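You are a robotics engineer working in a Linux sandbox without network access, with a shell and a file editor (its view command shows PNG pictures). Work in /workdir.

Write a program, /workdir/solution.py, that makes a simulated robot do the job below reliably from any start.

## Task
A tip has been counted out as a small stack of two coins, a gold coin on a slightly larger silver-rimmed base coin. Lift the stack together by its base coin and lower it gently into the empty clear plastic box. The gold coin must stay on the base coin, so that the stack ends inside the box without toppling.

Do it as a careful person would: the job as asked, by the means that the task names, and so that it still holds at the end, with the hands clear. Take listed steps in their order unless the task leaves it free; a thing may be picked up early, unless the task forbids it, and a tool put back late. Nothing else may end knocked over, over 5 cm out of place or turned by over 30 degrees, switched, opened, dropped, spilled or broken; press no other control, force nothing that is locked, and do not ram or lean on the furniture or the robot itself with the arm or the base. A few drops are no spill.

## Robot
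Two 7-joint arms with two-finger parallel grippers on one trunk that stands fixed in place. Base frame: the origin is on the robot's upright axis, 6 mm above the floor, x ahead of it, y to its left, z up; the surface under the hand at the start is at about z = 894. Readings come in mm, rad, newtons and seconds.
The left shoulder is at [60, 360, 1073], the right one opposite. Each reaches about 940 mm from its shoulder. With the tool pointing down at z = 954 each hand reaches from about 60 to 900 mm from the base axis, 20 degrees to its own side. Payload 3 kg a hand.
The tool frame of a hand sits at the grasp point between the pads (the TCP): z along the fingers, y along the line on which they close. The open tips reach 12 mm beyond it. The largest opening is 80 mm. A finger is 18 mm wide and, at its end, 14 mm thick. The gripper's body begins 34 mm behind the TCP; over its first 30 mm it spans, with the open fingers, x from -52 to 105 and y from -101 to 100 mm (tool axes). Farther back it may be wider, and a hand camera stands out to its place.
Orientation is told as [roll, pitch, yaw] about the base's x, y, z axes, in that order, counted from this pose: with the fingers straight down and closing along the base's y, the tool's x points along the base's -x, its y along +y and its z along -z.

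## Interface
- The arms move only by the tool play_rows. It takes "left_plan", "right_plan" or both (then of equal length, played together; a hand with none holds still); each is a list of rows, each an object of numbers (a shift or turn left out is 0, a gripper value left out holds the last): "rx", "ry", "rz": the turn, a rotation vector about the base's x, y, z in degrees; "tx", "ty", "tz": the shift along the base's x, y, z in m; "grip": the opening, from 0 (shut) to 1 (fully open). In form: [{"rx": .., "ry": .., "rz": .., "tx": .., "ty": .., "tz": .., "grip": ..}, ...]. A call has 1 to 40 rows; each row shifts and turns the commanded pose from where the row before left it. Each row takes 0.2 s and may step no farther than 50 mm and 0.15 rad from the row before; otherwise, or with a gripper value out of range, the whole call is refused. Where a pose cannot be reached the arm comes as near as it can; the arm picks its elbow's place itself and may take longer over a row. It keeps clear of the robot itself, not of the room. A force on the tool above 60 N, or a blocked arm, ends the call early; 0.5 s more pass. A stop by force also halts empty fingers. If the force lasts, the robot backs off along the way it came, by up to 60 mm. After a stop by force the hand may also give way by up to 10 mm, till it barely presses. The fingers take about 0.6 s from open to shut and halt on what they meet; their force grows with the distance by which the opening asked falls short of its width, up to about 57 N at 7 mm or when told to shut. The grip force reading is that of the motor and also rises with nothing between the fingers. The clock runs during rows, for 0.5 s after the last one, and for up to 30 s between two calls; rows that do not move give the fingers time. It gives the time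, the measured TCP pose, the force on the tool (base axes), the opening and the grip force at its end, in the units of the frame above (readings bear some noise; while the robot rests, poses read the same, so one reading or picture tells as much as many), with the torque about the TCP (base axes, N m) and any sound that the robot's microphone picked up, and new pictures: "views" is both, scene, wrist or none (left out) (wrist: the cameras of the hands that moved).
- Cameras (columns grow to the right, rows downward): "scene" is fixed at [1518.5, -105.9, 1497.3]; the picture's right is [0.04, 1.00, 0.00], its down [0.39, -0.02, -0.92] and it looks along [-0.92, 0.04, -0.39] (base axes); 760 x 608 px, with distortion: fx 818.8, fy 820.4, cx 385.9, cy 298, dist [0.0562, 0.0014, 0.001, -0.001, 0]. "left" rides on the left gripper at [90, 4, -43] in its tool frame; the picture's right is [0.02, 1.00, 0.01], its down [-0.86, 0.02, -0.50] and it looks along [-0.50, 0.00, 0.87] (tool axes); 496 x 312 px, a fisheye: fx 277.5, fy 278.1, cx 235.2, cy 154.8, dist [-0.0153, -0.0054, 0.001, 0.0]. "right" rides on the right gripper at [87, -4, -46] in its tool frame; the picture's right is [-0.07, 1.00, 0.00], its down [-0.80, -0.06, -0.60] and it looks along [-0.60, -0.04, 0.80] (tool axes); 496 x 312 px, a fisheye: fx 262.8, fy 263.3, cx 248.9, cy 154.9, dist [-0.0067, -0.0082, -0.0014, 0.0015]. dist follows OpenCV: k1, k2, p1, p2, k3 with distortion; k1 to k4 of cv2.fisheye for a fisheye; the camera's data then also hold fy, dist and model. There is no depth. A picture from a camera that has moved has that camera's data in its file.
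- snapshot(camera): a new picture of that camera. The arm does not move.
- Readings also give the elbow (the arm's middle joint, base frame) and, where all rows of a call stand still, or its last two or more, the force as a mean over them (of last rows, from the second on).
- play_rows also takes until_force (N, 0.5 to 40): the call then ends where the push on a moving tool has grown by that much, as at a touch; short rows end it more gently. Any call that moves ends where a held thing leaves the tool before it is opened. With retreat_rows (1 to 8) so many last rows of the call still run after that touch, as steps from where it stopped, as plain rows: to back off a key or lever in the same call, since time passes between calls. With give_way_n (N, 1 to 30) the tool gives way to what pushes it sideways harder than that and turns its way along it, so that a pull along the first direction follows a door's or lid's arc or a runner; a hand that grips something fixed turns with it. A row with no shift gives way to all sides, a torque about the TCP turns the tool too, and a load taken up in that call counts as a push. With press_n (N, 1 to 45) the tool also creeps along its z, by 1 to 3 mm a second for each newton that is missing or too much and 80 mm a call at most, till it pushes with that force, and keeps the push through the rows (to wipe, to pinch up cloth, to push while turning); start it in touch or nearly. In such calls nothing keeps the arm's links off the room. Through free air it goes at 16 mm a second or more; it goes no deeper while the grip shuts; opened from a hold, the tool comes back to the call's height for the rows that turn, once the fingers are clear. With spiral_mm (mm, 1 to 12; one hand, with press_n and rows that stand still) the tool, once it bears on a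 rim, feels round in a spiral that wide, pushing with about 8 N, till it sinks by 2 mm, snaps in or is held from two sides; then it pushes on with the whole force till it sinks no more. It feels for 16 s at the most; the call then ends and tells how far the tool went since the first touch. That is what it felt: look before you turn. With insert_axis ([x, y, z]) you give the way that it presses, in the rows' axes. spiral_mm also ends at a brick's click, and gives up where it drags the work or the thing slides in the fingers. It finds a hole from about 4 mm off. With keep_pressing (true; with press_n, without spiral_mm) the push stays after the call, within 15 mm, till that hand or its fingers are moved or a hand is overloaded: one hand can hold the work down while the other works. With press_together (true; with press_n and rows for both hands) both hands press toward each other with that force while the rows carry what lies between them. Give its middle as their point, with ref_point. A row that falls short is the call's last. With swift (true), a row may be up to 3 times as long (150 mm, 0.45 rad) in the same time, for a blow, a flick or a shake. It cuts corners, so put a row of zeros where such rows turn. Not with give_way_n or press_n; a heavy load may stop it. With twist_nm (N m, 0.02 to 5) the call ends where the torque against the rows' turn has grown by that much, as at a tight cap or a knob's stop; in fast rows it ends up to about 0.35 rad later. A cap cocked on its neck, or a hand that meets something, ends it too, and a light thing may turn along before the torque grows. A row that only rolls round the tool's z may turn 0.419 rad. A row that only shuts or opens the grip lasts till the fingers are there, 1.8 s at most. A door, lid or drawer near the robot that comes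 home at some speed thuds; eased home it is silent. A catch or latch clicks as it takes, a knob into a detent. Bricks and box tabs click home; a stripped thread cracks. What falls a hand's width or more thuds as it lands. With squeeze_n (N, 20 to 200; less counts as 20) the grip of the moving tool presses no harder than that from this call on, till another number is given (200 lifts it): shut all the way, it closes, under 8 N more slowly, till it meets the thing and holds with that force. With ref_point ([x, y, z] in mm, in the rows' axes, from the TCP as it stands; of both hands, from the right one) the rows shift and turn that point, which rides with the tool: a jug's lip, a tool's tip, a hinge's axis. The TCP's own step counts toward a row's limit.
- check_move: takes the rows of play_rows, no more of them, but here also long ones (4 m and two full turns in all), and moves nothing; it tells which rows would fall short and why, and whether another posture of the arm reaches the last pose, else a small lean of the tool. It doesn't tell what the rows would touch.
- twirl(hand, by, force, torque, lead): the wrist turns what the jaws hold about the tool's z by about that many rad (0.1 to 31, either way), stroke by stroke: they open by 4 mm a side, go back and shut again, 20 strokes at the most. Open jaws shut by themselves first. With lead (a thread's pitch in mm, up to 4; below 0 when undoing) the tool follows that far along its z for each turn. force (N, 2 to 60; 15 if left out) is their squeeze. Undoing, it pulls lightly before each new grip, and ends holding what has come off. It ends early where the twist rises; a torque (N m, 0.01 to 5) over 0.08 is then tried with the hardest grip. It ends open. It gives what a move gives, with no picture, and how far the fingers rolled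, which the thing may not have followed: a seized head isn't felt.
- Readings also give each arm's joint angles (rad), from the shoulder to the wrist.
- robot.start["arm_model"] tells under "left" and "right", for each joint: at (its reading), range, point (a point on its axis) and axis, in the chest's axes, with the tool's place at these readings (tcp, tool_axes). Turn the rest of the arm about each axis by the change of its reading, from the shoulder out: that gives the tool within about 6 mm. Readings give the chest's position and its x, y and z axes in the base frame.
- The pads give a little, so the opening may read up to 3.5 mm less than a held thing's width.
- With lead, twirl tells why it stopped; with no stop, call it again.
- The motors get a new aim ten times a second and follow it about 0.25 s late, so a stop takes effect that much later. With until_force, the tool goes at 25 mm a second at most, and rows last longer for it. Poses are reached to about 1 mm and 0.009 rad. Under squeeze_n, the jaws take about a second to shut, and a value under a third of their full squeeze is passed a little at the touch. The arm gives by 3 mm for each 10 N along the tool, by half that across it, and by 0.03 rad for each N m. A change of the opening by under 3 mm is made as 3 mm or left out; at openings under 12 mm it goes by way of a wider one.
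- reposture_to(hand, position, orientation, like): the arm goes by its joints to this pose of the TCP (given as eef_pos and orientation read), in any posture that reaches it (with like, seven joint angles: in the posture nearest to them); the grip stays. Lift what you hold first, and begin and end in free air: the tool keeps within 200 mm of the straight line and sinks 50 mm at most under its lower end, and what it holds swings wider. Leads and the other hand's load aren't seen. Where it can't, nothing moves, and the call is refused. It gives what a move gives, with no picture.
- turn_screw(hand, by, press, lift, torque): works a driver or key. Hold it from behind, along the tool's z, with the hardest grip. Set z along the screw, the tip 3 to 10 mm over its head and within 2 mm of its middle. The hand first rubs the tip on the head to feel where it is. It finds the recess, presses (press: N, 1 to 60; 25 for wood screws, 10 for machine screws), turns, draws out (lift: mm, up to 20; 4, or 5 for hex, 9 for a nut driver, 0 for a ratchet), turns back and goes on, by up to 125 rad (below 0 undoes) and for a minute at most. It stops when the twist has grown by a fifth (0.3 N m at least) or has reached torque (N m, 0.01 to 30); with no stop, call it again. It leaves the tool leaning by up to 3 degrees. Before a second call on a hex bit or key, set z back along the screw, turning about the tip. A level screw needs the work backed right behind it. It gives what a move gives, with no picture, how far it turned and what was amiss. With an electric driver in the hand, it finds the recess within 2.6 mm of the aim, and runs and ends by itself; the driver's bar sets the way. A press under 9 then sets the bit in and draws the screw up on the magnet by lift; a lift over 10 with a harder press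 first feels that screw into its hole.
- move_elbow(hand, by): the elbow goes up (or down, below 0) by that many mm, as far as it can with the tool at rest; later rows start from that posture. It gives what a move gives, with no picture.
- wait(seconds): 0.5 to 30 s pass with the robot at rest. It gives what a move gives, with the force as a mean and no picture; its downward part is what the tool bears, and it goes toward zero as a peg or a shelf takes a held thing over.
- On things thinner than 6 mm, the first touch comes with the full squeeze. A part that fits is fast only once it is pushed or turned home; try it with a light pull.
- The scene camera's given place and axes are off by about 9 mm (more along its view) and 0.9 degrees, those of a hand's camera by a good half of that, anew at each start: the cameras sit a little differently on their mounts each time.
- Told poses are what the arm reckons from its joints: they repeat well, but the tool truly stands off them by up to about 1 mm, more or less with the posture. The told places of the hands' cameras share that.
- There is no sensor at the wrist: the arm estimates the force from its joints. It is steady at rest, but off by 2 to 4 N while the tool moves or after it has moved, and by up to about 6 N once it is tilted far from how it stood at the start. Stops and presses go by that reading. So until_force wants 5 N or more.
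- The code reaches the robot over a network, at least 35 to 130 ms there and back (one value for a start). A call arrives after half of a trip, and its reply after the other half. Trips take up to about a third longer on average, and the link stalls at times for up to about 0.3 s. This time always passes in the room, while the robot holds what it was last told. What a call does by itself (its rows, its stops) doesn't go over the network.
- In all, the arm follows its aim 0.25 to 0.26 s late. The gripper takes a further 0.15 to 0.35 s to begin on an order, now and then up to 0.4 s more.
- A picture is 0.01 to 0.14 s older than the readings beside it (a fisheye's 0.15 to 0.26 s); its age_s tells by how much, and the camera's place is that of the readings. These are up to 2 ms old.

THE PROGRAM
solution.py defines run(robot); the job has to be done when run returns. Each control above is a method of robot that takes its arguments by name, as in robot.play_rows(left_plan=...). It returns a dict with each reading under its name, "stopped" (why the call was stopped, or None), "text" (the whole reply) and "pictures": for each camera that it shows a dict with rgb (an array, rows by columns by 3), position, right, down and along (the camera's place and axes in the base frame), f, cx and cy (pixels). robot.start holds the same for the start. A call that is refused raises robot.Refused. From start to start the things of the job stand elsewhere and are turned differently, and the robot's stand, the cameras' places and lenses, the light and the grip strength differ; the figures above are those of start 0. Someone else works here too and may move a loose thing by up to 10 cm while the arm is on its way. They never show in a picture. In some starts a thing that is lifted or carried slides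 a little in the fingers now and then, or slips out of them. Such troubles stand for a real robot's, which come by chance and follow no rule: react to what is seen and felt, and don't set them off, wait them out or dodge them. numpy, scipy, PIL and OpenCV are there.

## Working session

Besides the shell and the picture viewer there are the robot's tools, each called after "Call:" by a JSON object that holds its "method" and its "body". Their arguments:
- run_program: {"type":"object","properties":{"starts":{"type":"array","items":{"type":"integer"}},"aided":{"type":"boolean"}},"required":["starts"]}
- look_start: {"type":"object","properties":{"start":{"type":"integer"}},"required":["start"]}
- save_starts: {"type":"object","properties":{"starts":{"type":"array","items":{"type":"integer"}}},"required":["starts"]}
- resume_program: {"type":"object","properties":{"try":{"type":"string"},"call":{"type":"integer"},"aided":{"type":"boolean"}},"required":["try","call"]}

Start 0 reads:
t: 0.0
left_eef_pos: [595.4, 162.0, 1242.2]
left_orientation: [0.0, 0.002, 0.001]
left_wrist_force: [0.0, 0.0, 0.0]
left_moment: [0.0, 0.0, 0.0]
left_grip_width: 79.9
left_grip_force: 0.1
left_joint angles: [0.264, 0.042, 0.093, 1.576, -0.003, 1.525, 0.358]
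left_elbow: [150.0, 328.0, 1384.8]
right_eef_pos: [517.7, -306.1, 1193.2]
right_orientation: [0.0, 0.0, 0.0]
right_wrist_force: [0.0, 0.0, 0.0]
right_moment: [0.0, 0.0, 0.0]
right_grip_width: 79.9
right_grip_force: 0.0
right_joint angles: [0.023, -0.318, 0.08, 2.096, 0.026, 1.363, 0.094]
right_elbow: [38.9, -354.0, 1399.1]
chest position: [0.0, 0.1, 1072.8]
chest axes: [[1.0, 0.0002, 0.0], [-0.0002, 1.0, 0.0], [0.0, 0.0, 1.0]]
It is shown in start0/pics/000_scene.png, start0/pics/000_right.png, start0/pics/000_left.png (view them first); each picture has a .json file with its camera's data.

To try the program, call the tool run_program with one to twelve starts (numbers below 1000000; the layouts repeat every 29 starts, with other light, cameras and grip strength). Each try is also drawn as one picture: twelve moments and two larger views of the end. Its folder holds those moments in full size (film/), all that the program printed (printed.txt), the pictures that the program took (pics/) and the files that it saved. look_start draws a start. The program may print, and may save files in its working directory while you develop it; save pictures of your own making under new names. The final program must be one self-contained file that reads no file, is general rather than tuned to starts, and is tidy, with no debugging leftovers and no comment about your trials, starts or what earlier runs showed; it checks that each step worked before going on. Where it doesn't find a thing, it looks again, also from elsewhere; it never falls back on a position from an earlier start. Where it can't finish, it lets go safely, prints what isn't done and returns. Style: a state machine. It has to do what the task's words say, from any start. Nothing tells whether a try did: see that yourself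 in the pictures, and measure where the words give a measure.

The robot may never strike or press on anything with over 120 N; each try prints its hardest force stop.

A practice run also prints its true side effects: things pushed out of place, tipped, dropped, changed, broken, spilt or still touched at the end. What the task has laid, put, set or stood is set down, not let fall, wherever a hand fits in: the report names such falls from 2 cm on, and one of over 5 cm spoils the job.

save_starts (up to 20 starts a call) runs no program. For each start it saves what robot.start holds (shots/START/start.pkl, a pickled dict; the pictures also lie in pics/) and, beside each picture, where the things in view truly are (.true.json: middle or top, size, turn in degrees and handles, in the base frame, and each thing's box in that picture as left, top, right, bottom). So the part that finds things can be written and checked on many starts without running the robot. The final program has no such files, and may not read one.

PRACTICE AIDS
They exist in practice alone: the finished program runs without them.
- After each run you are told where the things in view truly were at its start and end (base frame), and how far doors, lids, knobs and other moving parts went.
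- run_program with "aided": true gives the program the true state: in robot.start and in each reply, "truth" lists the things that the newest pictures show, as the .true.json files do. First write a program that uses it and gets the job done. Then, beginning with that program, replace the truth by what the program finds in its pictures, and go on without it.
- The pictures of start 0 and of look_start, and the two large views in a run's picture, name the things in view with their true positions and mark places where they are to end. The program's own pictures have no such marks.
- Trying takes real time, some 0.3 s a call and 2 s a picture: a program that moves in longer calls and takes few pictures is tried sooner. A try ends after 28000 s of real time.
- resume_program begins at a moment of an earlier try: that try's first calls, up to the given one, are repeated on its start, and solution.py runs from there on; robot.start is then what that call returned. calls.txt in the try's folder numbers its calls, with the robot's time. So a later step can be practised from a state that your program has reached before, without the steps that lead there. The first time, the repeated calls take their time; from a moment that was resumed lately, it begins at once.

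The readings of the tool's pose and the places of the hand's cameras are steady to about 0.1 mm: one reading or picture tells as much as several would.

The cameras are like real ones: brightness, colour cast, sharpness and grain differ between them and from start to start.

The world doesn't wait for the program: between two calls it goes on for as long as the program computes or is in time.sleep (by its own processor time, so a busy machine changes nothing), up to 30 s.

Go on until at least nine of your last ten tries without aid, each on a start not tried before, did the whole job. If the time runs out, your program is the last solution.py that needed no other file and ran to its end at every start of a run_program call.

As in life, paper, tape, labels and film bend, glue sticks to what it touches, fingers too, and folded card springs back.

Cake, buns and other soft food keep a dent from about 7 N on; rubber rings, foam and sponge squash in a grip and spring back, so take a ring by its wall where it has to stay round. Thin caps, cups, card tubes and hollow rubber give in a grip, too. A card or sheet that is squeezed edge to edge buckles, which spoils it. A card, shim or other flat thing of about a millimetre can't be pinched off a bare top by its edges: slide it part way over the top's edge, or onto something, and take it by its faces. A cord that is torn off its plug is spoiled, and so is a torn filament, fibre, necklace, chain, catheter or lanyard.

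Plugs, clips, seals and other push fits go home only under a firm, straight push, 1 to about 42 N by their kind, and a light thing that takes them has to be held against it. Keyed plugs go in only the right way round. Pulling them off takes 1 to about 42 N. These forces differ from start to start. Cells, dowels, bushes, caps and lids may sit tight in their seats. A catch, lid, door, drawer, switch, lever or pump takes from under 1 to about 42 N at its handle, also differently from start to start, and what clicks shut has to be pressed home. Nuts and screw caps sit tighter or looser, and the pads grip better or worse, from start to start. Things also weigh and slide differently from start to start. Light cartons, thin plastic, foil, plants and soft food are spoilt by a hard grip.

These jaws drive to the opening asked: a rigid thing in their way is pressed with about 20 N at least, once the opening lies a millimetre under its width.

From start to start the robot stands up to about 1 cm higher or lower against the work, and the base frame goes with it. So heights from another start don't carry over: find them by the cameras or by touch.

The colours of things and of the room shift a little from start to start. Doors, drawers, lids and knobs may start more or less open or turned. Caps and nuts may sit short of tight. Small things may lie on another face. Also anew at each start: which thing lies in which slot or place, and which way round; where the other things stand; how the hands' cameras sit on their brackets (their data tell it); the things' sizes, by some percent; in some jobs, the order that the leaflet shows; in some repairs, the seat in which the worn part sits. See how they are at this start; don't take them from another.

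```bash
cd /workdir; ls -laR . | head -50; cat start0/pics/*.json
```

```text
.:
total 16
drwxr-xr-x  4 agent agent 4096 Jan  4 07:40 .
drwxr-xr-x 22 root  root  4096 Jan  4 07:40 ..
drwxr-xr-x  2 agent agent 4096 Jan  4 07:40 pics
drwxr-xr-x  3 agent agent 4096 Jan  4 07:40 start0

./pics:
total 8
drwxr-xr-x 2 agent agent 4096 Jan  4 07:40 .
drwxr-xr-x 4 agent agent 4096 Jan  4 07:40 ..

./start0:
total 12
drwxr-xr-x 3 agent agent 4096 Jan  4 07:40 .
drwxr-xr-x 4 agent agent 4096 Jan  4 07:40 ..
drwxr-xr-x 2 agent agent 4096 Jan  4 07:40 pics

./start0/pics:
total 1076
drwxr-xr-x 2 agent agent   4096 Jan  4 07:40 .
drwxr-xr-x 3 agent agent   4096 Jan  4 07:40 ..
-rw-r--r-- 1 agent agent    271 Jan  1  1970 000_left.json
-rw-r--r-- 1 agent agent 255019 Jan  1  1970 000_left.png
-rw-r--r-- 1 agent agent    273 Jan  1  1970 000_right.json
-rw-r--r-- 1 agent agent 230993 Jan  1  1970 000_right.png
-rw-r--r-- 1 agent agent    271 Jan  1  1970 000_scene.json
-rw-r--r-- 1 agent agent 586460 Jan  1  1970 000_scene.png
{"position": [506.1, 166.0, 1285.6], "right": [-0.0171, 0.9998, -0.0114], "down": [0.8656, 0.0206, 0.5003], "along": [0.5005, -0.0013, -0.8658], "f": 277.5, "cx": 235.2, "cy": 154.8, "fy": 278.1, "dist": [-0.0153, -0.0054, 0.001, 0.0], "model": "fisheye", "age_s": 0.244}{"position": [429.8, -310.4, 1240.0], "right": [0.0746, 0.9972, 0.0], "down": [0.7959, -0.0595, 0.6026], "along": [0.6009, -0.0449, -0.7981], "f": 262.8, "cx": 248.9, "cy": 154.9, "fy": 263.3, "dist": [-0.0067, -0.0082, -0.0014, 0.0015], "model": "fisheye", "age_s": 0.222}{"position": [1518.5, -105.9, 1497.3], "right": [0.0436, 0.999, 0.0], "down": [0.3902, -0.017, -0.9206], "along": [-0.9197, 0.0401, -0.3906], "f": 818.8, "cx": 385.9, "cy": 298.0, "fy": 820.4, "dist": [0.0562, 0.0014, 0.001, -0.001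, 0], "model": "radial", "age_s": 0.112}
```

View /workdir/start0/pics/000_scene.png

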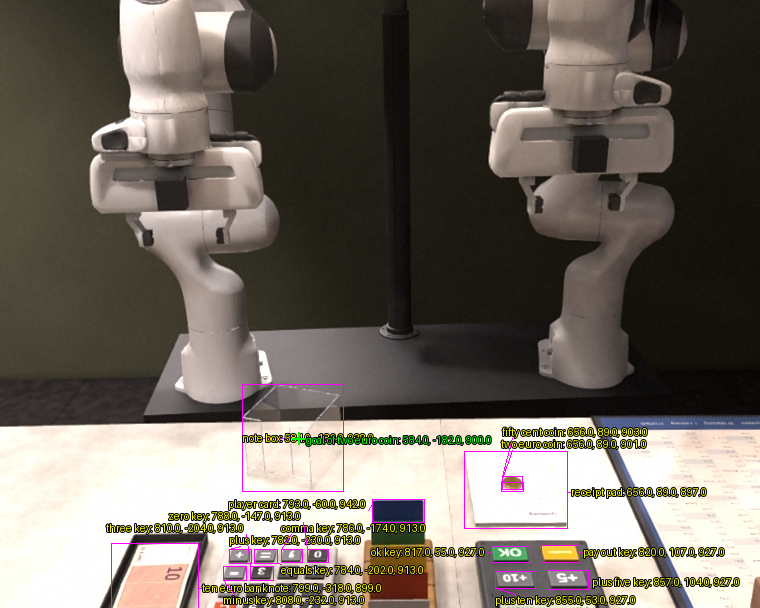

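View /workdir/start0/pics/000_right.png

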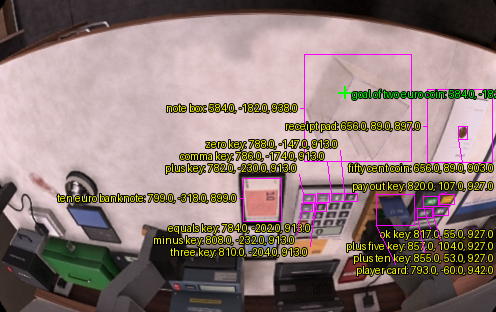

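View /workdir/start0/pics/000_left.png

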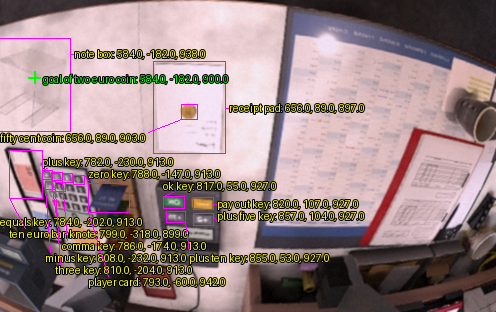

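Call:
{"method": "save_starts", "body": {"starts": [0,1,2,3,4,5,6,7,8,9,10,11,12,13,14,15,16,17,18,19]}}

```text
shots/0: start.pkl, pics/000_scene.true.json, pics/000_right.true.json, pics/000_left.true.json
shots/1: start.pkl, pics/000_scene.true.json, pics/000_right.true.json, pics/000_left.true.json
shots/2: start.pkl, pics/000_scene.true.json, pics/000_right.true.json, pics/000_left.true.json
shots/3: start.pkl, pics/000_scene.true.json, pics/000_right.true.json, pics/000_left.true.json
shots/4: start.pkl, pics/000_scene.true.json, pics/000_right.true.json, pics/000_left.true.json
shots/5: start.pkl, pics/000_scene.true.json, pics/000_right.true.json, pics/000_left.true.json
shots/6: start.pkl, pics/000_scene.true.json, pics/000_right.true.json, pics/000_left.true.json
shots/7: start.pkl, pics/000_scene.true.json, pics/000_right.true.json, pics/000_left.true.json
shots/8: start.pkl, pics/000_scene.true.json, pics/000_right.true.json, pics/000_left.true.json
shots/9: start.pkl, pics/000_scene.true.json, pics/000_right.true.json, pics/000_left.true.json
shots/10: start.pkl, pics/000_scene.true.json, pics/000_right.true.json, pics/000_left.true.json
shots/11: start.pkl, pics/000_scene.true.json, pics/000_right.true.json, pics/000_left.true.json
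shots/12: start.pkl, pics/000_scene.true.json, pics/000_right.true.json, pics/000_left.true.json
shots/13: start.pkl, pics/000_scene.true.json, pics/000_right.true.json, pics/000_left.true.json
shots/14: start.pkl, pics/000_scene.true.json, pics/000_right.true.json, pics/000_left.true.json
shots/15: start.pkl, pics/000_scene.true.json, pics/000_right.true.json, pics/000_left.true.json
shots/16: start.pkl, pics/000_scene.true.json, pics/000_right.true.json, pics/000_left.true.json
shots/17: start.pkl, pics/000_scene.true.json, pics/000_right.true.json, pics/000_left.true.json
shots/18: start.pkl, pics/000_scene.true.json, pics/000_right.true.json, pics/000_left.true.json
shots/19: start.pkl, pics/000_scene.true.json, pics/000_right.true.json, pics/000_left.true.json
```

Call:
{"method": "save_starts", "body": {"starts": [20,21,22,23,24,25,26,27,28,29,30,31,32,33,34,35,36,37,38,39]}}

```text
shots/20: start.pkl, pics/000_scene.true.json, pics/000_right.true.json, pics/000_left.true.json
shots/21: start.pkl, pics/000_scene.true.json, pics/000_right.true.json, pics/000_left.true.json
shots/22: start.pkl, pics/000_scene.true.json, pics/000_right.true.json, pics/000_left.true.json
shots/23: start.pkl, pics/000_scene.true.json, pics/000_right.true.json, pics/000_left.true.json
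shots/24: start.pkl, pics/000_scene.true.json, pics/000_right.true.json, pics/000_left.true.json
shots/25: start.pkl, pics/000_scene.true.json, pics/000_right.true.json, pics/000_left.true.json
shots/26: start.pkl, pics/000_scene.true.json, pics/000_right.true.json, pics/000_left.true.json
shots/27: start.pkl, pics/000_scene.true.json, pics/000_right.true.json, pics/000_left.true.json
shots/28: start.pkl, pics/000_scene.true.json, pics/000_right.true.json, pics/000_left.true.json
shots/29: start.pkl, pics/000_scene.true.json, pics/000_right.true.json, pics/000_left.true.json
shots/30: start.pkl, pics/000_scene.true.json, pics/000_right.true.json, pics/000_left.true.json
shots/31: start.pkl, pics/000_scene.true.json, pics/000_right.true.json, pics/000_left.true.json
shots/32: start.pkl, pics/000_scene.true.json, pics/000_right.true.json, pics/000_left.true.json
shots/33: start.pkl, pics/000_scene.true.json, pics/000_right.true.json, pics/000_left.true.json
shots/34: start.pkl, pics/000_scene.true.json, pics/000_right.true.json, pics/000_left.true.json
shots/35: start.pkl, pics/000_scene.true.json, pics/000_right.true.json, pics/000_left.true.json
shots/36: start.pkl, pics/000_scene.true.json, pics/000_right.true.json, pics/000_left.true.json
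shots/37: start.pkl, pics/000_scene.true.json, pics/000_right.true.json, pics/000_left.true.json
shots/38: start.pkl, pics/000_scene.true.json, pics/000_right.true.json, pics/000_left.true.json
shots/39: start.pkl, pics/000_scene.true.json, pics/000_right.true.json, pics/000_left.true.json
```

```bash
cd /workdir; ls shots/0/pics; cat shots/0/pics/000_scene.true.json; echo; cat shots/0/pics/000_left.true.json; python -c "
import pickle
d=pickle.load(open('shots/0/start.pkl','rb'))
for k,v in d.items():
    if k!='pictures': print(k,v)
for k,v in d['pictures'].items():
    print(k,{a:b for a,b in v.items() if a!='rgb'})
"; nproc; free -g; python -V; pip list 2>/dev/null
```

```text
000_left.json
000_left.png
000_left.true.json
000_right.json
000_right.png
000_right.true.json
000_scene.json
000_scene.png
000_scene.true.json
{"time_s": 0.0, "things": [{"name": "two euro coin", "centre": [656.0, 89.0, 901.0], "size": [26.0, 26.0, 2.0], "yaw": -93.0, "tilt": 0, "foot_top_z": [900.0, 902.0], "box": [501, 482, 523, 491]}, {"name": "note box", "centre": [584.0, -182.0, 938.0], "size": [92.0, 92.0, 88.0], "yaw": -24.0, "tilt": 0, "foot_top_z": [894.0, 982.0], "box": [242, 384, 343, 491]}, {"name": "fifty cent coin", "centre": [656.0, 89.0, 903.0], "size": [24.0, 24.0, 2.0], "yaw": -93.0, "tilt": 0, "foot_top_z": [902.0, 905.0], "box": [502, 476, 522, 489]}, {"name": "receipt pad", "centre": [656.0, 89.0, 897.0], "size": [105.0, 148.0, 6.0], "yaw": -93.0, "tilt": 0, "foot_top_z": [894.0, 900.0], "box": [464, 451, 567, 528]}, {"name": "pay out key", "centre": [820.0, 107.0, 927.0], "handles": [[820.0, 107.0, 929.0]], "moves": "slides", "axis": [0.0, 0.0, -1.0], "now": -0.0, "shut_open": [0.0, 2.0], "box": [541, 545, 579, 562]}, {"name": "plus key", "centre": [782.0, -230.0, 913.0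], "handles": [[782.0, -230.0, 915.0]], "moves": "slides", "axis": [0.0, 0.0, -1.0], "now": -0.0, "shut_open": [0.0, 2.0], "box": [229, 549, 251, 563]}, {"name": "ok key", "centre": [817.0, 55.0, 927.0], "handles": [[817.0, 55.0, 929.0]], "moves": "slides", "axis": [0.0, 0.0, -1.0], "now": -0.0, "shut_open": [0.0, 2.0], "box": [491, 546, 529, 562]}, {"name": "equals key", "centre": [784.0, -202.0, 913.0], "handles": [[784.0, -202.0, 915.0]], "moves": "slides", "axis": [0.0, 0.0, -1.0], "now": -0.0, "shut_open": [0.0, 2.0], "box": [254, 549, 277, 563]}, {"name": "ten euro banknote", "centre": [799.0, -318.0, 899.0], "corners": [[862.0, -353.0, 898.0], [864.0, -286.0, 898.0], [737.0, -283.0, 898.0], [735.0, -350.0, 898.0]], "top_z": 900.0, "own_corners": [[735.0, -350.0, 898.0], [862.0, -353.0, 898.0], [864.0, -286.0, 898.0], [737.0, -283.0, 898.0]], "lies_open": 1.0, "box": [111, 543, 198, 614]}, {"name": "comma key", "centre": [786.0, -174.0, 913.0], "handles": [[786.0, -174.0, 915.0]], "moves": "slides", "axis": [0.0, 0.0, -1.0], "now": -0.0, "shut_open": [0.0, 2.0], "box": [281, 549, 302, 562]}, {"name": "minus key", "centre": [808.0, -232.0, 913.0], "handles": [[808.0, -232.0, 915.0]], "moves": "slides", "axis": [0.0, 0.0, -1.0], "now": -0.0, "shut_open": [0.0, 2.0], "box": [223, 566, 246, 580]}, {"name": "plus five key", "centre": [857.0, 104.0, 927.0], "handles": [[857.0, 104.0, 929.0]], "moves": "slides", "axis": [0.0, 0.0, -1.0], "now": -0.0, "shut_open": [0.0, 2.0], "box": [547, 570, 588, 589]}, {"name": "three key", "centre": [810.0, -204.0, 913.0], "handles": [[810.0, -204.0, 915.0]], "moves": "slides", "axis": [0.0, 0.0, -1.0], "now": -0.0, "shut_open": [0.0, 2.0], "box": [250, 566, 273, 580]}, {"name": "zero key", "centre": [788.0, -147.0, 913.0], "handles":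 [[788.0, -147.0, 915.0]], "moves": "slides", "axis": [0.0, 0.0, -1.0], "now": -0.0, "shut_open": [0.0, 2.0], "box": [307, 549, 328, 562]}, {"name": "plus ten key", "centre": [855.0, 53.0, 927.0], "handles": [[855.0, 53.0, 929.0]], "moves": "slides", "axis": [0.0, 0.0, -1.0], "now": -0.0, "shut_open": [0.0, 2.0], "box": [495, 571, 535, 588]}, {"name": "player card", "centre": [793.0, -60.0, 942.0], "size": [54.0, 1.0, 86.0], "yaw": -93.0, "tilt": 2, "foot_top_z": [899.0, 985.0], "box": [372, 499, 424, 522]}]}
{"time_s": 0.0, "things": [{"name": "two euro coin", "centre": [656.0, 89.0, 901.0], "size": [26.0, 26.0, 2.0], "yaw": -93.0, "tilt": 0, "foot_top_z": [900.0, 902.0]}, {"name": "note box", "centre": [584.0, -182.0, 938.0], "size": [92.0, 92.0, 88.0], "yaw": -24.0, "tilt": 0, "foot_top_z": [894.0, 982.0], "box": [-10, 38, 70, 131]}, {"name": "fifty cent coin", "centre": [656.0, 89.0, 903.0], "size": [24.0, 24.0, 2.0], "yaw": -93.0, "tilt": 0, "foot_top_z": [902.0, 905.0], "box": [181, 104, 197, 119]}, {"name": "receipt pad", "centre": [656.0, 89.0, 897.0], "size": [105.0, 148.0, 6.0], "yaw": -93.0, "tilt": 0, "foot_top_z": [894.0, 900.0], "box": [153, 61, 225, 153]}, {"name": "pay out key", "centre": [820.0, 107.0, 927.0], "handles": [[820.0, 107.0, 929.0]], "moves": "slides", "axis": [0.0, 0.0, -1.0], "now": -0.0, "shut_open": [0.0, 2.0], "box": [193, 197, 213, 209]}, {"name": "plus key", "centre": [782.0, -230.0, 913.0], "handles": [[782.0, -230.0, 915.0]], "moves": "slides", "axis": [0.0, 0.0, -1.0], "now": -0.0, "shut_open": [0.0, 2.0], "box": [42, 170, 52, 179]}, {"name": "ok key", "centre": [817.0, 55.0, 927.0], "handles": [[817.0, 55.0, 929.0]], "moves": "slides", "axis": [0.0, 0.0, -1.0], "now": -0.0, "shut_open": [0.0, 2.0], "box": [163, 196, 184, 208]}, {"name":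 "equals key", "centre": [784.0, -202.0, 913.0], "handles": [[784.0, -202.0, 915.0]], "moves": "slides", "axis": [0.0, 0.0, -1.0], "now": -0.0, "shut_open": [0.0, 2.0], "box": [51, 172, 62, 180]}, {"name": "ten euro banknote", "centre": [799.0, -318.0, 899.0], "corners": [[862.0, -353.0, 898.0], [864.0, -286.0, 898.0], [737.0, -283.0, 898.0], [735.0, -350.0, 898.0]], "top_z": 900.0, "own_corners": [[735.0, -350.0, 898.0], [862.0, -353.0, 898.0], [864.0, -286.0, 898.0], [737.0, -283.0, 898.0]], "lies_open": 1.0, "box": [9, 150, 42, 198]}, {"name": "comma key", "centre": [786.0, -174.0, 913.0], "handles": [[786.0, -174.0, 915.0]], "moves": "slides", "axis": [0.0, 0.0, -1.0], "now": -0.0, "shut_open": [0.0, 2.0], "box": [62, 173, 72, 182]}, {"name": "minus key", "centre": [808.0, -232.0, 913.0], "handles": [[808.0, -232.0, 915.0]], "moves": "slides", "axis": [0.0, 0.0, -1.0], "now": -0.0, "shut_open": [0.0, 2.0], "box": [45, 181, 55, 189]}, {"name": "plus five key", "centre": [857.0, 104.0, 927.0], "handles": [[857.0, 104.0, 929.0]], "moves": "slides", "axis": [0.0, 0.0, -1.0], "now": -0.0, "shut_open": [0.0, 2.0], "box": [193, 213, 213, 225]}, {"name": "three key", "centre": [810.0, -204.0, 913.0], "handles": [[810.0, -204.0, 915.0]], "moves": "slides", "axis": [0.0, 0.0, -1.0], "now": -0.0, "shut_open": [0.0, 2.0], "box": [55, 182, 65, 191]}, {"name": "zero key", "centre": [788.0, -147.0, 913.0], "handles": [[788.0, -147.0, 915.0]], "moves": "slides", "axis": [0.0, 0.0, -1.0], "now": -0.0, "shut_open": [0.0, 2.0], "box": [73, 175, 84, 184]}, {"name": "plus ten key", "centre": [855.0, 53.0, 927.0], "handles": [[855.0, 53.0, 929.0]], "moves": "slides", "axis": [0.0, 0.0, -1.0], "now": -0.0, "shut_open": [0.0, 2.0], "box": [166, 211, 185, 222]}, {"name": "player card", "centre":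 [793.0, -60.0, 942.0], "size": [54.0, 1.0, 86.0], "yaw": -93.0, "tilt": 2, "foot_top_z": [899.0, 985.0], "box": [88, 183, 129, 212]}]}stopped None
text t: 0.0
left_eef_pos: [595.4, 162.0, 1242.2]
left_orientation: [0.0, 0.002, 0.001]
left_wrist_force: [0.0, 0.0, 0.0]
left_moment: [0.0, 0.0, 0.0]
left_grip_width: 79.9
left_grip_force: 0.1
left_joint angles: [0.264, 0.042, 0.093, 1.576, -0.003, 1.525, 0.358]
left_elbow: [150.0, 328.0, 1384.8]
right_eef_pos: [517.7, -306.1, 1193.2]
right_orientation: [0.0, 0.0, 0.0]
right_wrist_force: [0.0, 0.0, 0.0]
right_moment: [0.0, 0.0, 0.0]
right_grip_width: 79.9
right_grip_force: 0.0
right_joint angles: [0.023, -0.318, 0.08, 2.096, 0.026, 1.363, 0.094]
right_elbow: [38.9, -354.0, 1399.1]
chest position: [0.0, 0.1, 1072.8]
chest axes: [[1.0, 0.0002, 0.0], [-0.0002, 1.0, 0.0], [0.0, 0.0, 1.0]]
t 0.0
left_eef_pos [595.4, 162.0, 1242.2]
left_orientation [0.0, 0.002, 0.001]
left_wrist_force [0.0, 0.0, 0.0]
left_moment [0.0, 0.0, 0.0]
left_grip_width 79.9
left_grip_force 0.1
left_joint angles [0.264, 0.042, 0.093, 1.576, -0.003, 1.525, 0.358]
left_elbow [150.0, 328.0, 1384.8]
right_eef_pos [517.7, -306.1, 1193.2]
right_orientation [0.0, 0.0, 0.0]
right_wrist_force [0.0, 0.0, 0.0]
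right_moment [0.0, 0.0, 0.0]
right_grip_width 79.9
right_grip_force 0.0
right_joint angles [0.023, -0.318, 0.08, 2.096, 0.026, 1.363, 0.094]
right_elbow [38.9, -354.0, 1399.1]
chest position [0.0, 0.1, 1072.8]
chest axes [[1.0, 0.0002, 0.0], [-0.0002, 1.0, 0.0], [0.0, 0.0, 1.0]]
arm_model {'left': {'at': [0.26354, 0.04224, 0.09303, 1.57656, -0.00349, 1.52472, 0.35797], 'range': [[-2.86234, 2.86234], [-1.72788, 1.72788], [-2.86234, 2.86234], [0.10472, 3.03687], [-2.86234, 2.86234], [-0.57596, 3.12414], [-3.64774, 2.07694]], 'point': [[60.0, 360.0, 0.0], [60.0, 360.0, 0.0], [72.9, 356.5, 315.7], [150.1, 327.7, 312.3], [513.3, 192.8, 376.3], [513.3, 192.8, 376.3], [595.6, 162.0, 269.2]], 'axis': [[0.0, 0.0, -1.0], [0.2604, 0.9655, 0.0], [-0.0407, 0.011, -0.9991], [0.349, 0.9371, -0.0039], [-0.936, 0.3488, 0.0478], [0.3491, 0.9371, -0.0005], [0.0017, -0.0001, 1.0]], 'slides': [False, False, False, False, False, False, False], 'tcp': [595.4, 162.1, 169.2], 'tool_axes': [[-1.0, -0.0014, 0.0017], [-0.0014, 1.0, 0.0001], [-0.0017, 0.0001, -1.0]]}, 'right': {'at': [0.02321, -0.318, 0.08029, 2.09597, 0.02618, 1.3631, 0.09355], 'range': [[-2.86234, 2.86234], [-1.72788, 1.72788], [-2.86234, 2.86234], [0.10472, 3.03687], [-2.86234, 2.86234], [-0.57596, 3.12414], [-3.64774, 2.07694]], 'point': [[60.0, -360.0, 0.0], [60.0, -360.0, 0.0], [-38.8, -362.3, 300.2], [39.2, -353.9, 325.9], [430.0, -314.8, 327.2], [430.0, -314.8, 327.2], [517.6, -306.5, 220.2]], 'axis': [[0.0, 0.0, 1.0], [-0.0233, 0.9997, 0.0], [-0.3125, -0.0073, 0.9499], [-0.0993, 0.9947, -0.0251], [0.9741, 0.0921, -0.2067], [-0.094, 0.9956, 0.0006], [-0.0005, 0.0005, -1.0]], 'slides': [False, False, False, False, False, False, False], 'tcp': [517.5, -306.4, 120.2], 'tool_axes': [[-1.0, -0.0005, 0.0005], [-0.0005, 1.0, 0.0005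], [-0.0005, 0.0005, -1.0]]}}
scene {'position': array([1518.5, -105.9, 1497.3]), 'right': array([0.0436, 0.999 , 0.    ]), 'down': array([ 0.3902, -0.017 , -0.9206]), 'along': array([-0.9197,  0.0401, -0.3906]), 'f': 818.8, 'cx': 385.9, 'cy': 298.0, 'fy': 820.4, 'dist': array([ 0.0562,  0.0014,  0.001 , -0.001 ,  0.    ]), 'model': 'radial', 'age_s': 0.112}
right {'position': array([ 429.8, -310.4, 1240. ]), 'right': array([0.0746, 0.9972, 0.    ]), 'down': array([ 0.7959, -0.0595,  0.6026]), 'along': array([ 0.6009, -0.0449, -0.7981]), 'f': 262.8, 'cx': 248.9, 'cy': 154.9, 'fy': 263.3, 'dist': array([-0.0067, -0.0082, -0.0014,  0.0015]), 'model': 'fisheye', 'age_s': 0.222}
left {'position': array([ 506.1,  166. , 1285.6]), 'right': array([-0.0171,  0.9998, -0.0114]), 'down': array([0.8656, 0.0206, 0.5003]), 'along': array([ 0.5005, -0.0013, -0.8658]), 'f': 277.5, 'cx': 235.2, 'cy': 154.8, 'fy': 278.1, 'dist': array([-0.0153, -0.0054,  0.001 ,  0.    ]), 'model': 'fisheye', 'age_s': 0.244}
2
               total        used        free      shared  buff/cache   available
Mem:               3           0           3           0           0           3
Swap:              0           0           0
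Python 3.13.15
```

```bash
cd /workdir; cat > tr.py <<'E'
import json,pickle,sys
def truth(s):
    o={}
    for c in ('scene','left','right'):
        for t in json.load(open(f'shots/{s}/pics/000_{c}.true.json'))['things']:
            o.setdefault(t['name'],t)
    return o
if __name__=='__main__':
  for s in range(40):
    o=truth(s); d=pickle.load(open(f'shots/{s}/start.pkl','rb'))
    f=lambda n:(f"{n[:4]} {o[n]['centre']} {o[n]['size']} {o[n]['yaw']} {o[n]['foot_top_z']}".replace('.0','') if n in o else 'none')
    print(s,f('two euro coin'),f('fifty cent coin')[20:],f('note box'),f('receipt pad'))
  for s in range(40):
    o=truth(s); d=pickle.load(open(f'shots/{s}/start.pkl','rb'))
    print(s,d['left_eef_pos'],d['right_eef_pos'],d['left_orientation'],d['pictures']['scene']['position'],d['pictures']['scene']['along'],d['pictures']['scene']['f'],d['chest position'],[n for n in o if 'key' not in n and n not in('two euro coin','fifty cent coin','note box','receipt pad','player card','ten euro banknote')])
E
python tr.py; python -c "import cv2,scipy,numpy;print(cv2.__version__,scipy.__version__,numpy.__version__)"; python -c "import torch"; python -c "import sklearn";python -c "import matplotlib"; which gcc
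```

```text
0 two  [656, 89, 901] [26, 26, 2] -93 [900, 902] [24, 24, 2] -93 [902, 905] note [584, -182, 938] [92, 92, 88] -24 [894, 982] rece [656, 89, 897] [105, 148, 6] -93 [894, 900]
1 two  [650, 129, 908] [26, 26, 2] -83 [907, 909]  [24, 24, 2] -83 [909, 911] note [645, -56, 945] [92, 92, 88] 114 [901, 989] rece [650, 129, 904] [105, 148, 6] -83 [901, 907]
2 two  [678, 116, 915] [26, 26, 2] -83 [913, 916]  [24, 24, 2] -83 [916, 918] note [589, -98, 951] [92, 92, 88] 57 [907, 995] rece [678, 116, 910] [105, 148, 6] -83 [907, 913]
3 two  [639, 101, 901] [26, 26, 2] -85 [900, 902]  [24, 24, 2] -85 [902, 904] note [541, -61, 938] [92, 92, 88] 29 [894, 982] rece [639, 101, 897] [105, 148, 6] -85 [894, 900]
4 two  [674, 13, 912] [26, 26, 2] -95 [910, 913] [24, 24, 2] -95 [913, 915] note [548, -162, 948] [92, 92, 88] 179 [904, 992] rece [674, 13, 907] [105, 148, 6] -95 [904, 910]
5 two  [669, 120, 911] [26, 26, 2] -86 [910, 912]  note [662, -38, 948] [92, 92, 88] 3 [904, 992] none
6 two  [640, 45, 912] [26, 26, 2] -92 [911, 913] [24, 24, 2] -92 [913, 916] note [585, -132, 949] [92, 92, 88] -160 [905, 993] rece [640, 45, 908] [105, 148, 6] -92 [905, 911]
7 two  [628, 135, 910] [26, 26, 2] -87 [909, 911]  [24, 24, 2] -87 [911, 913] note [675, 9, 947] [92, 92, 88] 101 [903, 991] rece [628, 135, 906] [105, 148, 6] -87 [903, 909]
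8 two  [649, -11, 910] [26, 26, 2] -96 [909, 911]  [24, 24, 2] -96 [911, 913] note [548, -184, 947] [92, 92, 88] 99 [903, 991] rece [649, -11, 906] [105, 148, 6] -96 [903, 909]
9 two  [672, 174, 914] [26, 26, 2] -85 [913, 915]  note [672, 11, 951] [92, 92, 88] -69 [907, 995] none
10 two  [651, 82, 903] [26, 26, 2] -94 [902, 904] [24, 24, 2] -94 [904, 906] note [526, -155, 940] [92, 92, 88] -58 [896, 984] rece [651, 82, 899] [105, 148, 6] -94 [896, 902]
11 two  [636, 23, 906] [26, 26, 2] -94 [905, 907] [24, 24, 2] -94 [907, 909] note [516, -180, 943] [92, 92, 88] -95 [899, 987] rece [636, 23, 902] [105, 148, 6] -94 [899, 905]
12 two  [665, -17, 914] [26, 26, 2] -96 [913, 915]  [24, 24, 2] -96 [915, 917] note [570, -257, 951] [92, 92, 88] -4 [907, 995] rece [665, -17, 910] [105, 148, 6] -96 [907, 913]
13 two  [697, 161, 912] [26, 26, 2] -83 [911, 913]  [24, 24, 2] -83 [913, 915] note [722, -22, 949] [92, 92, 88] -136 [905, 993] rece [697, 161, 908] [105, 148, 6] -83 [905, 911]
14 two  [692, 72, 913] [26, 26, 2] -93 [912, 915] [24, 24, 2] -93 [915, 917] note [653, -225, 950] [92, 92, 88] 142 [906, 994] rece [692, 72, 909] [105, 148, 6] -93 [906, 912]
15 two  [622, 108, 916] [26, 26, 2] -85 [915, 917]  [24, 24, 2] -85 [917, 920] note [595, -53, 953] [92, 92, 88] 39 [909, 997] rece [622, 108, 912] [105, 148, 6] -85 [909, 915]
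16 two  [693, 49, 910] [26, 26, 2] -89 [909, 911] [24, 24, 2] -89 [911, 914] note [627, -187, 947] [92, 92, 88] 107 [903, 991] rece [693, 49, 906] [105, 148, 6] -89 [903, 909]
17 two  [658, 150, 904] [26, 26, 2] -85 [902, 905]  [24, 24, 2] -85 [905, 907] note [565, -155, 940] [92, 92, 88] -83 [896, 984] rece [658, 150, 899] [105, 148, 6] -85 [896, 902]
18 two  [630, 98, 908] [26, 26, 2] -90 [907, 910] [24, 24, 2] -90 [910, 912] note [653, -55, 945] [92, 92, 88] -162 [901, 989] rece [630, 98, 904] [105, 148, 6] -90 [901, 907]
19 two  [631, 88, 899] [26, 26, 2] -85 [898, 900] [24, 24, 2] -85 [900, 902] note [673, -156, 936] [92, 92, 88] -155 [892, 980] rece [631, 88, 895] [105, 148, 6] -85 [892, 898]
20 two  [645, 29, 902] [26, 26, 2] -95 [901, 903]  note [514, -107, 939] [92, 92, 88] -128 [895, 983] none
21 two  [693, 90, 906] [26, 26, 2] -90 [905, 907] [24, 24, 2] -90 [907, 910] note [658, -91, 943] [92, 92, 88] 123 [899, 987] rece [693, 90, 902] [105, 148, 6] -90 [899, 905]
22 two  [655, 54, 898] [26, 26, 2] -95 [897, 899] [24, 24, 2] -95 [899, 901] note [640, -232, 935] [92, 92, 88] 150 [891, 979] rece [655, 54, 894] [105, 148, 6] -95 [891, 897]
23 two  [674, 51, 904] [26, 26, 2] -93 [903, 905] [24, 24, 2] -93 [905, 908] note [669, -188, 941] [92, 92, 88] 120 [897, 985] rece [674, 51, 900] [105, 148, 6] -93 [897, 903]
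24 two  [630, 54, 913] [26, 26, 2] -95 [912, 914] [24, 24, 2] -95 [914, 916] note [572, -71, 950] [92, 92, 88] 31 [906, 994] rece [630, 54, 909] [105, 148, 6] -95 [906, 912]
25 two  [668, 30, 905] [26, 26, 2] -97 [904, 907] [24, 24, 2] -97 [907, 909] note [672, -259, 942] [92, 92, 88] 6 [898, 986] rece [668, 30, 901] [105, 148, 6] -97 [898, 904]
26 two  [628, 58, 898] [26, 26, 2] -94 [897, 899] [24, 24, 2] -94 [899, 902] note [644, -97, 935] [92, 92, 88] -76 [891, 979] rece [628, 58, 894] [105, 148, 6] -94 [891, 897]
27 two  [684, 74, 898] [26, 26, 2] -90 [897, 899] [24, 24, 2] -90 [899, 902] note [684, -172, 935] [92, 92, 88] 128 [891, 979] rece [684, 74, 894] [105, 148, 6] -90 [891, 897]
28 two  [697, 22, 911] [26, 26, 2] -96 [910, 913] [24, 24, 2] -96 [913, 915] note [586, -118, 948] [92, 92, 88] -19 [904, 992] rece [697, 22, 907] [105, 148, 6] -96 [904, 910]
29 two  [656, 89, 901] [26, 26, 2] -93 [900, 902] [24, 24, 2] -93 [902, 905] note [583, -182, 938] [92, 92, 88] -24 [894, 982] rece [656, 89, 897] [105, 148, 6] -93 [894, 900]
30 two  [650, 128, 908] [26, 26, 2] -83 [907, 909]  [24, 24, 2] -83 [909, 911] note [645, -56, 945] [92, 92, 88] 114 [901, 989] rece [650, 128, 904] [105, 148, 6] -83 [901, 907]
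31 two  [678, 116, 915] [26, 26, 2] -83 [913, 916]  [24, 24, 2] -83 [916, 918] note [589, -98, 951] [92, 92, 88] 57 [907, 995] rece [678, 116, 910] [105, 148, 6] -83 [907, 913]
32 two  [639, 101, 901] [26, 26, 2] -85 [900, 902]  [24, 24, 2] -85 [902, 904] note [541, -61, 938] [92, 92, 88] 29 [894, 982] rece [639, 101, 897] [105, 148, 6] -85 [894, 900]
33 two  [674, 13, 912] [26, 26, 2] -95 [910, 913] [24, 24, 2] -95 [913, 915] note [548, -162, 948] [92, 92, 88] 179 [904, 992] rece [674, 13, 907] [105, 148, 6] -95 [904, 910]
34 two  [669, 120, 911] [26, 26, 2] -86 [910, 912]  [24, 24, 2] -86 [912, 915] note [662, -38, 948] [92, 92, 88] 3 [904, 992] rece [669, 120, 907] [105, 148, 6] -86 [904, 910]
35 two  [640, 45, 912] [26, 26, 2] -92 [911, 913] [24, 24, 2] -92 [913, 916] note [585, -131, 949] [92, 92, 88] -160 [905, 993] rece [640, 45, 908] [105, 148, 6] -92 [905, 911]
36 two  [628, 136, 910] [26, 26, 2] -87 [909, 911]  [24, 24, 2] -87 [911, 913] note [675, 9, 947] [92, 92, 88] 101 [903, 991] rece [628, 136, 906] [105, 148, 6] -87 [903, 909]
37 two  [649, -11, 910] [26, 26, 2] -96 [909, 911]  [24, 24, 2] -96 [911, 913] note [548, -184, 947] [92, 92, 88] 99 [903, 991] rece [649, -11, 906] [105, 148, 6] -96 [903, 909]
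38 two  [672, 174, 914] [26, 26, 2] -85 [913, 915]  [24, 24, 2] -85 [915, 918] note [672, 11, 951] [92, 92, 88] -69 [907, 995] rece [672, 174, 910] [105, 148, 6] -85 [907, 913]
39 two  [651, 82, 903] [26, 26, 2] -94 [902, 904] [24, 24, 2] -94 [904, 906] note [526, -155, 940] [92, 92, 88] -58 [896, 984] rece [651, 82, 899] [105, 148, 6] -94 [896, 902]
0 [595.4, 162.0, 1242.2] [517.7, -306.1, 1193.2] [0.0, 0.002, 0.001] [1518.5 -105.9 1497.3] [-0.9197  0.0401 -0.3906] 818.8 [0.0, 0.1, 1072.8] []
1 [473.0, 230.7, 1299.4] [556.7, -296.1, 1240.2] [0.0, -0.002, 0.0] [ 901.  -384.3 1690.5] [-0.4677  0.5114 -0.721 ] 714.9 [-0.0, 0.1, 1073.1] []
2 [559.4, 221.4, 1301.1] [601.6, -228.3, 1241.9] [0.0, 0.0, 0.0] [1048.   317.7 1508.2] [-0.6972 -0.4223 -0.5792] 693.8 [0.0, -0.1, 1073.0] []
3 [491.5, 235.9, 1269.5] [445.2, -194.5, 1302.0] [0.0, 0.0, 0.0] [ 962.8   -6.1 1644.9] [-0.6624  0.0342 -0.7483] 704.0 [0.0, 0.0, 1072.9] []
4 [554.2, 154.8, 1286.4] [493.4, -271.1, 1241.8] [0.0, 0.0, 0.0] [1184.   -89.8 1331.7] [-0.9362  0.057  -0.3469] 692.3 [-0.0, 0.0, 1073.1] []
5 [445.4, 192.7, 1307.7] [517.7, -243.4, 1263.6] [0.0, 0.0, 0.0] [1627.3   -4.3 1358.2] [-0.9713 -0.0218 -0.2369] 852.0 [0.0, 0.1, 1072.9] []
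6 [567.6, 162.9, 1274.4] [566.4, -310.9, 1266.1] [0.0, 0.0, 0.0] [ 991.9 -249.6 1618.9] [-0.6749  0.2434 -0.6966] 791.6 [-0.0, 0.1, 1073.0] []
7 [546.9, 347.4, 1244.1] [502.4, -125.7, 1271.1] [0.0, 0.0, 0.0] [1078.8  280.6 1582.5] [-0.7442 -0.2017 -0.6367] 835.3 [0.0, -0.0, 1073.1] ['mug', 'desk pad']
8 [467.0, 131.0, 1285.8] [536.6, -334.0, 1293.1] [0.0, 0.0, 0.0] [ 995.8  130.6 1589.1] [-0.6783 -0.2953 -0.6728] 699.2 [0.0, -0.1, 1073.0] []
9 [518.9, 330.0, 1290.9] [632.5, -189.8, 1216.5] [0.0, 0.0, 0.0] [1245.4  212.8 1419.1] [-0.8844 -0.1819 -0.4298] 788.3 [0.1, -0.2, 1073.1] []
10 [476.6, 91.6, 1238.6] [540.5, -309.1, 1265.2] [0.0, 0.0, 0.0] [1019.4   40.3 1622.3] [-0.6791 -0.1937 -0.708 ] 689.6 [-0.0, 0.1, 1073.0] []
11 [474.7, 99.8, 1246.8] [489.6, -287.0, 1254.8] [0.0, 0.0, 0.0] [ 993.4  132.7 1561.1] [-0.6997 -0.2895 -0.6531] 673.9 [-0.1, 0.2, 1072.9] []
12 [484.7, 8.1, 1281.6] [463.5, -344.8, 1288.9] [-0.002, 0.0, 0.0] [1493.5 -119.3 1551.7] [-0.9008 -0.0313 -0.4332] 818.8 [0.2, -0.0, 1073.2] []
13 [538.8, 236.4, 1254.8] [601.2, -163.6, 1225.2] [0.0, 0.002, 0.0] [ 919.8  437.8 1594.4] [-0.4594 -0.5483 -0.6988] 731.9 [-0.1, 0.0, 1073.3] []
14 [556.0, 63.2, 1266.6] [403.6, -322.2, 1290.3] [0.0, -0.002, 0.0] [ 548.7 -840.4 1311.3] [-0.0061  0.9686 -0.2485] 852.0 [-0.1, -0.1, 1072.9] []
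15 [522.9, 223.2, 1244.7] [584.9, -279.0, 1263.0] [0.0, 0.0, 0.0] [1097.3 -258.8 1483.3] [-0.8103  0.2868 -0.511 ] 818.8 [0.0, 0.1, 1072.9] []
16 [622.4, 151.2, 1210.1] [595.2, -366.0, 1238.5] [0.002, 0.0, 0.0] [ 839.1 -738.7 1359.4] [-0.3475  0.8761 -0.3342] 827.0 [-0.1, -0.0, 1073.0] []
17 [529.7, 226.2, 1283.1] [493.1, -328.6, 1200.1] [0.0, -0.002, 0.0] [  772.3 -1108.5  1351.7] [-0.2568  0.9426 -0.2133] 835.3 [0.1, -0.1, 1073.0] []
18 [619.2, 313.3, 1263.1] [524.4, -232.0, 1255.3] [0.0, 0.0, 0.0] [ 984.7  125.5 1724.8] [-0.6062 -0.0899 -0.7902] 710.6 [0.1, -0.0, 1073.0] []
19 [601.2, 189.4, 1273.7] [550.1, -334.7, 1260.6] [0.0, 0.0, 0.0] [1230.8  189.3 1325.8] [-0.897  -0.3062 -0.3189] 816.7 [0.1, -0.1, 1073.1] []
20 [494.4, 155.1, 1272.0] [570.4, -291.4, 1247.1] [0.0, 0.002, -0.002] [1357.2 -229.6 1685.6] [-0.8166  0.1477 -0.5579] 827.0 [0.0, -0.0, 1072.9] []
21 [655.9, 226.7, 1236.6] [502.4, -284.9, 1247.1] [0.0, -0.002, -0.002] [1278.9  -28.  1287.8] [-0.9639  0.0314 -0.2645] 758.0 [0.1, 0.0, 1073.1] ['card terminal']
22 [584.5, 120.6, 1260.8] [487.9, -349.9, 1212.8] [0.0, 0.0, 0.002] [1258.1  -16.4 1240.7] [-0.9709 -0.114  -0.2106] 764.6 [-0.0, -0.1, 1073.0] []
23 [586.2, 91.4, 1268.3] [532.7, -267.8, 1286.5] [0.0, 0.0, 0.0] [1046.3  278.4 1490. ] [-0.66   -0.4945 -0.5656] 702.7 [0.1, 0.0, 1072.9] []
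24 [538.9, 161.5, 1212.3] [504.9, -233.4, 1245.8] [0.0, 0.0, 0.0] [1410.2   -9.8 1624.6] [-0.8629 -0.0233 -0.5049] 818.8 [-0.1, -0.0, 1072.9] []
25 [522.6, 102.3, 1281.4] [521.7, -410.9, 1208.3] [0.0, -0.002, 0.0] [1581.    70.9 1475.3] [-0.9161 -0.1828 -0.3569] 818.8 [-0.1, -0.1, 1073.0] []
26 [582.9, 143.9, 1197.6] [599.4, -308.6, 1267.0] [-0.002, -0.002, 0.0] [1240.2 -119.4 1277.8] [-0.9675  0.041  -0.2495] 785.2 [0.0, 0.1, 1073.1] []
27 [594.8, 165.3, 1202.3] [552.3, -338.3, 1214.6] [0.0, 0.0, 0.0] [1222.2 -102.  1445.5] [-0.8695  0.025  -0.4932] 843.6 [0.1, 0.0, 1073.1] []
28 [634.8, 242.8, 1227.5] [544.0, -327.0, 1275.2] [-0.002, 0.0, 0.004] [1079.8 -387.6 1516.5] [-0.7171  0.4324 -0.5467] 735.3 [-0.0, -0.2, 1072.8] ['mug', 'desk pad']
29 [530.7, 155.4, 1208.3] [501.6, -380.4, 1233.1] [0.002, 0.0, 0.0] [1223.2   59.1 1291.9] [-0.9357 -0.1965 -0.2929] 713.3 [0.0, 0.0, 1072.9] []
30 [648.5, 248.3, 1247.3] [553.0, -170.5, 1235.8] [0.0, 0.0, 0.0] [1173.2  210.  1389.1] [-0.8803 -0.2182 -0.4213] 770.0 [0.0, 0.1, 1072.9] ['card terminal']
31 [592.3, 180.4, 1270.8] [548.1, -243.8, 1268.9] [0.0, 0.0, 0.0] [ 879.1 -657.3 1309.6] [-0.4702  0.8478 -0.2453] 810.7 [-0.0, 0.1, 1073.0] []
32 [600.2, 180.7, 1212.9] [517.3, -255.0, 1236.6] [0.0, 0.0, 0.0] [1147.2  220.5 1270.9] [-0.8978 -0.3407 -0.2791] 696.8 [-0.1, -0.1, 1073.0] ['card terminal']
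33 [569.0, 92.0, 1232.6] [492.2, -278.0, 1300.5] [0.0, 0.0, 0.0] [ 630.7 -746.9 1411.7] [-0.1985  0.8952 -0.3989] 810.7 [0.0, -0.1, 1073.2] []
34 [504.8, 267.7, 1222.8] [517.1, -197.0, 1251.0] [0.0, 0.0, 0.0] [1565.6   15.2 1439.7] [-0.9449  0.0152 -0.3271] 835.3 [0.1, 0.1, 1073.1] []
35 [645.6, 256.4, 1207.3] [610.8, -331.5, 1301.9] [0.0, 0.0, 0.002] [1252.7   79.  1365.2] [-0.9273 -0.1451 -0.345 ] 692.8 [-0.0, -0.1, 1072.9] ['desk pad', 'mug', 'card terminal']
36 [609.8, 243.4, 1218.3] [465.4, -137.0, 1252.9] [0.002, 0.0, -0.002] [1017.3   10.2 1620.3] [-0.6607  0.0692 -0.7475] 798.7 [0.0, -0.0, 1072.9] ['card terminal']
37 [481.1, 63.4, 1311.6] [438.8, -307.7, 1266.4] [0.0, 0.0, 0.0] [ 709.9  539.4 1309.2] [-0.3094 -0.8997 -0.3079] 715.9 [-0.1, -0.1, 1073.0] []
38 [543.3, 352.2, 1288.6] [602.5, -213.2, 1294.6] [0.0, 0.0, 0.0] [1277.   180.9 1404.4] [-0.9066 -0.1378 -0.3989] 756.1 [0.1, -0.2, 1072.9] []
39 [560.5, 153.4, 1228.8] [548.4, -356.2, 1219.5] [0.0, 0.0, 0.001] [1094.1  -32.9 1542.3] [-0.7869 -0.0827 -0.6115] 701.4 [-0.1, -0.2, 1073.1] []
4.12.0 1.16.1 2.3.5Traceback (most recent call last):
  File "<string>", line 1, in <module>
    import torch
ModuleNotFoundError: No module named 'torch'
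Traceback (most recent call last):
  File "<string>", line 1, in <module>
    import sklearn
ModuleNotFoundError: No module named 'sklearn'
Traceback (most recent call last):
  File "<string>", line 1, in <module>
    import matplotlib
ModuleNotFoundError: No module named 'matplotlib'
which: no gcc in (/usr/local/sbin:/usr/local/bin:/usr/sbin:/usr/bin:/sbin:/bin)
```

```bash
cd /workdir; mkdir -p v; python -c "
from PIL import Image
for k in range(2):
  W=Image.new('RGB',(760*2,608*2))
  for i in range(4):
    W.paste(Image.open(f'shots/{i+4*k}/pics/000_scene.png'),(760*(i%2),608*(i//2)))
  W.save(f'v/sc{k}.png')
W=Image.new('RGB',(496*4,312*4))
for i in range(8):
    W.paste(Image.open(f'shots/{i}/pics/000_right.png'),(496*(2*(i%2)),312*(i//2)))
    W.paste(Image.open(f'shots/{i}/pics/000_left.png'),(496*(2*(i%2)+1),312*(i//2)))
W.save('v/w0.png')
"
```

```text
(no output)
```

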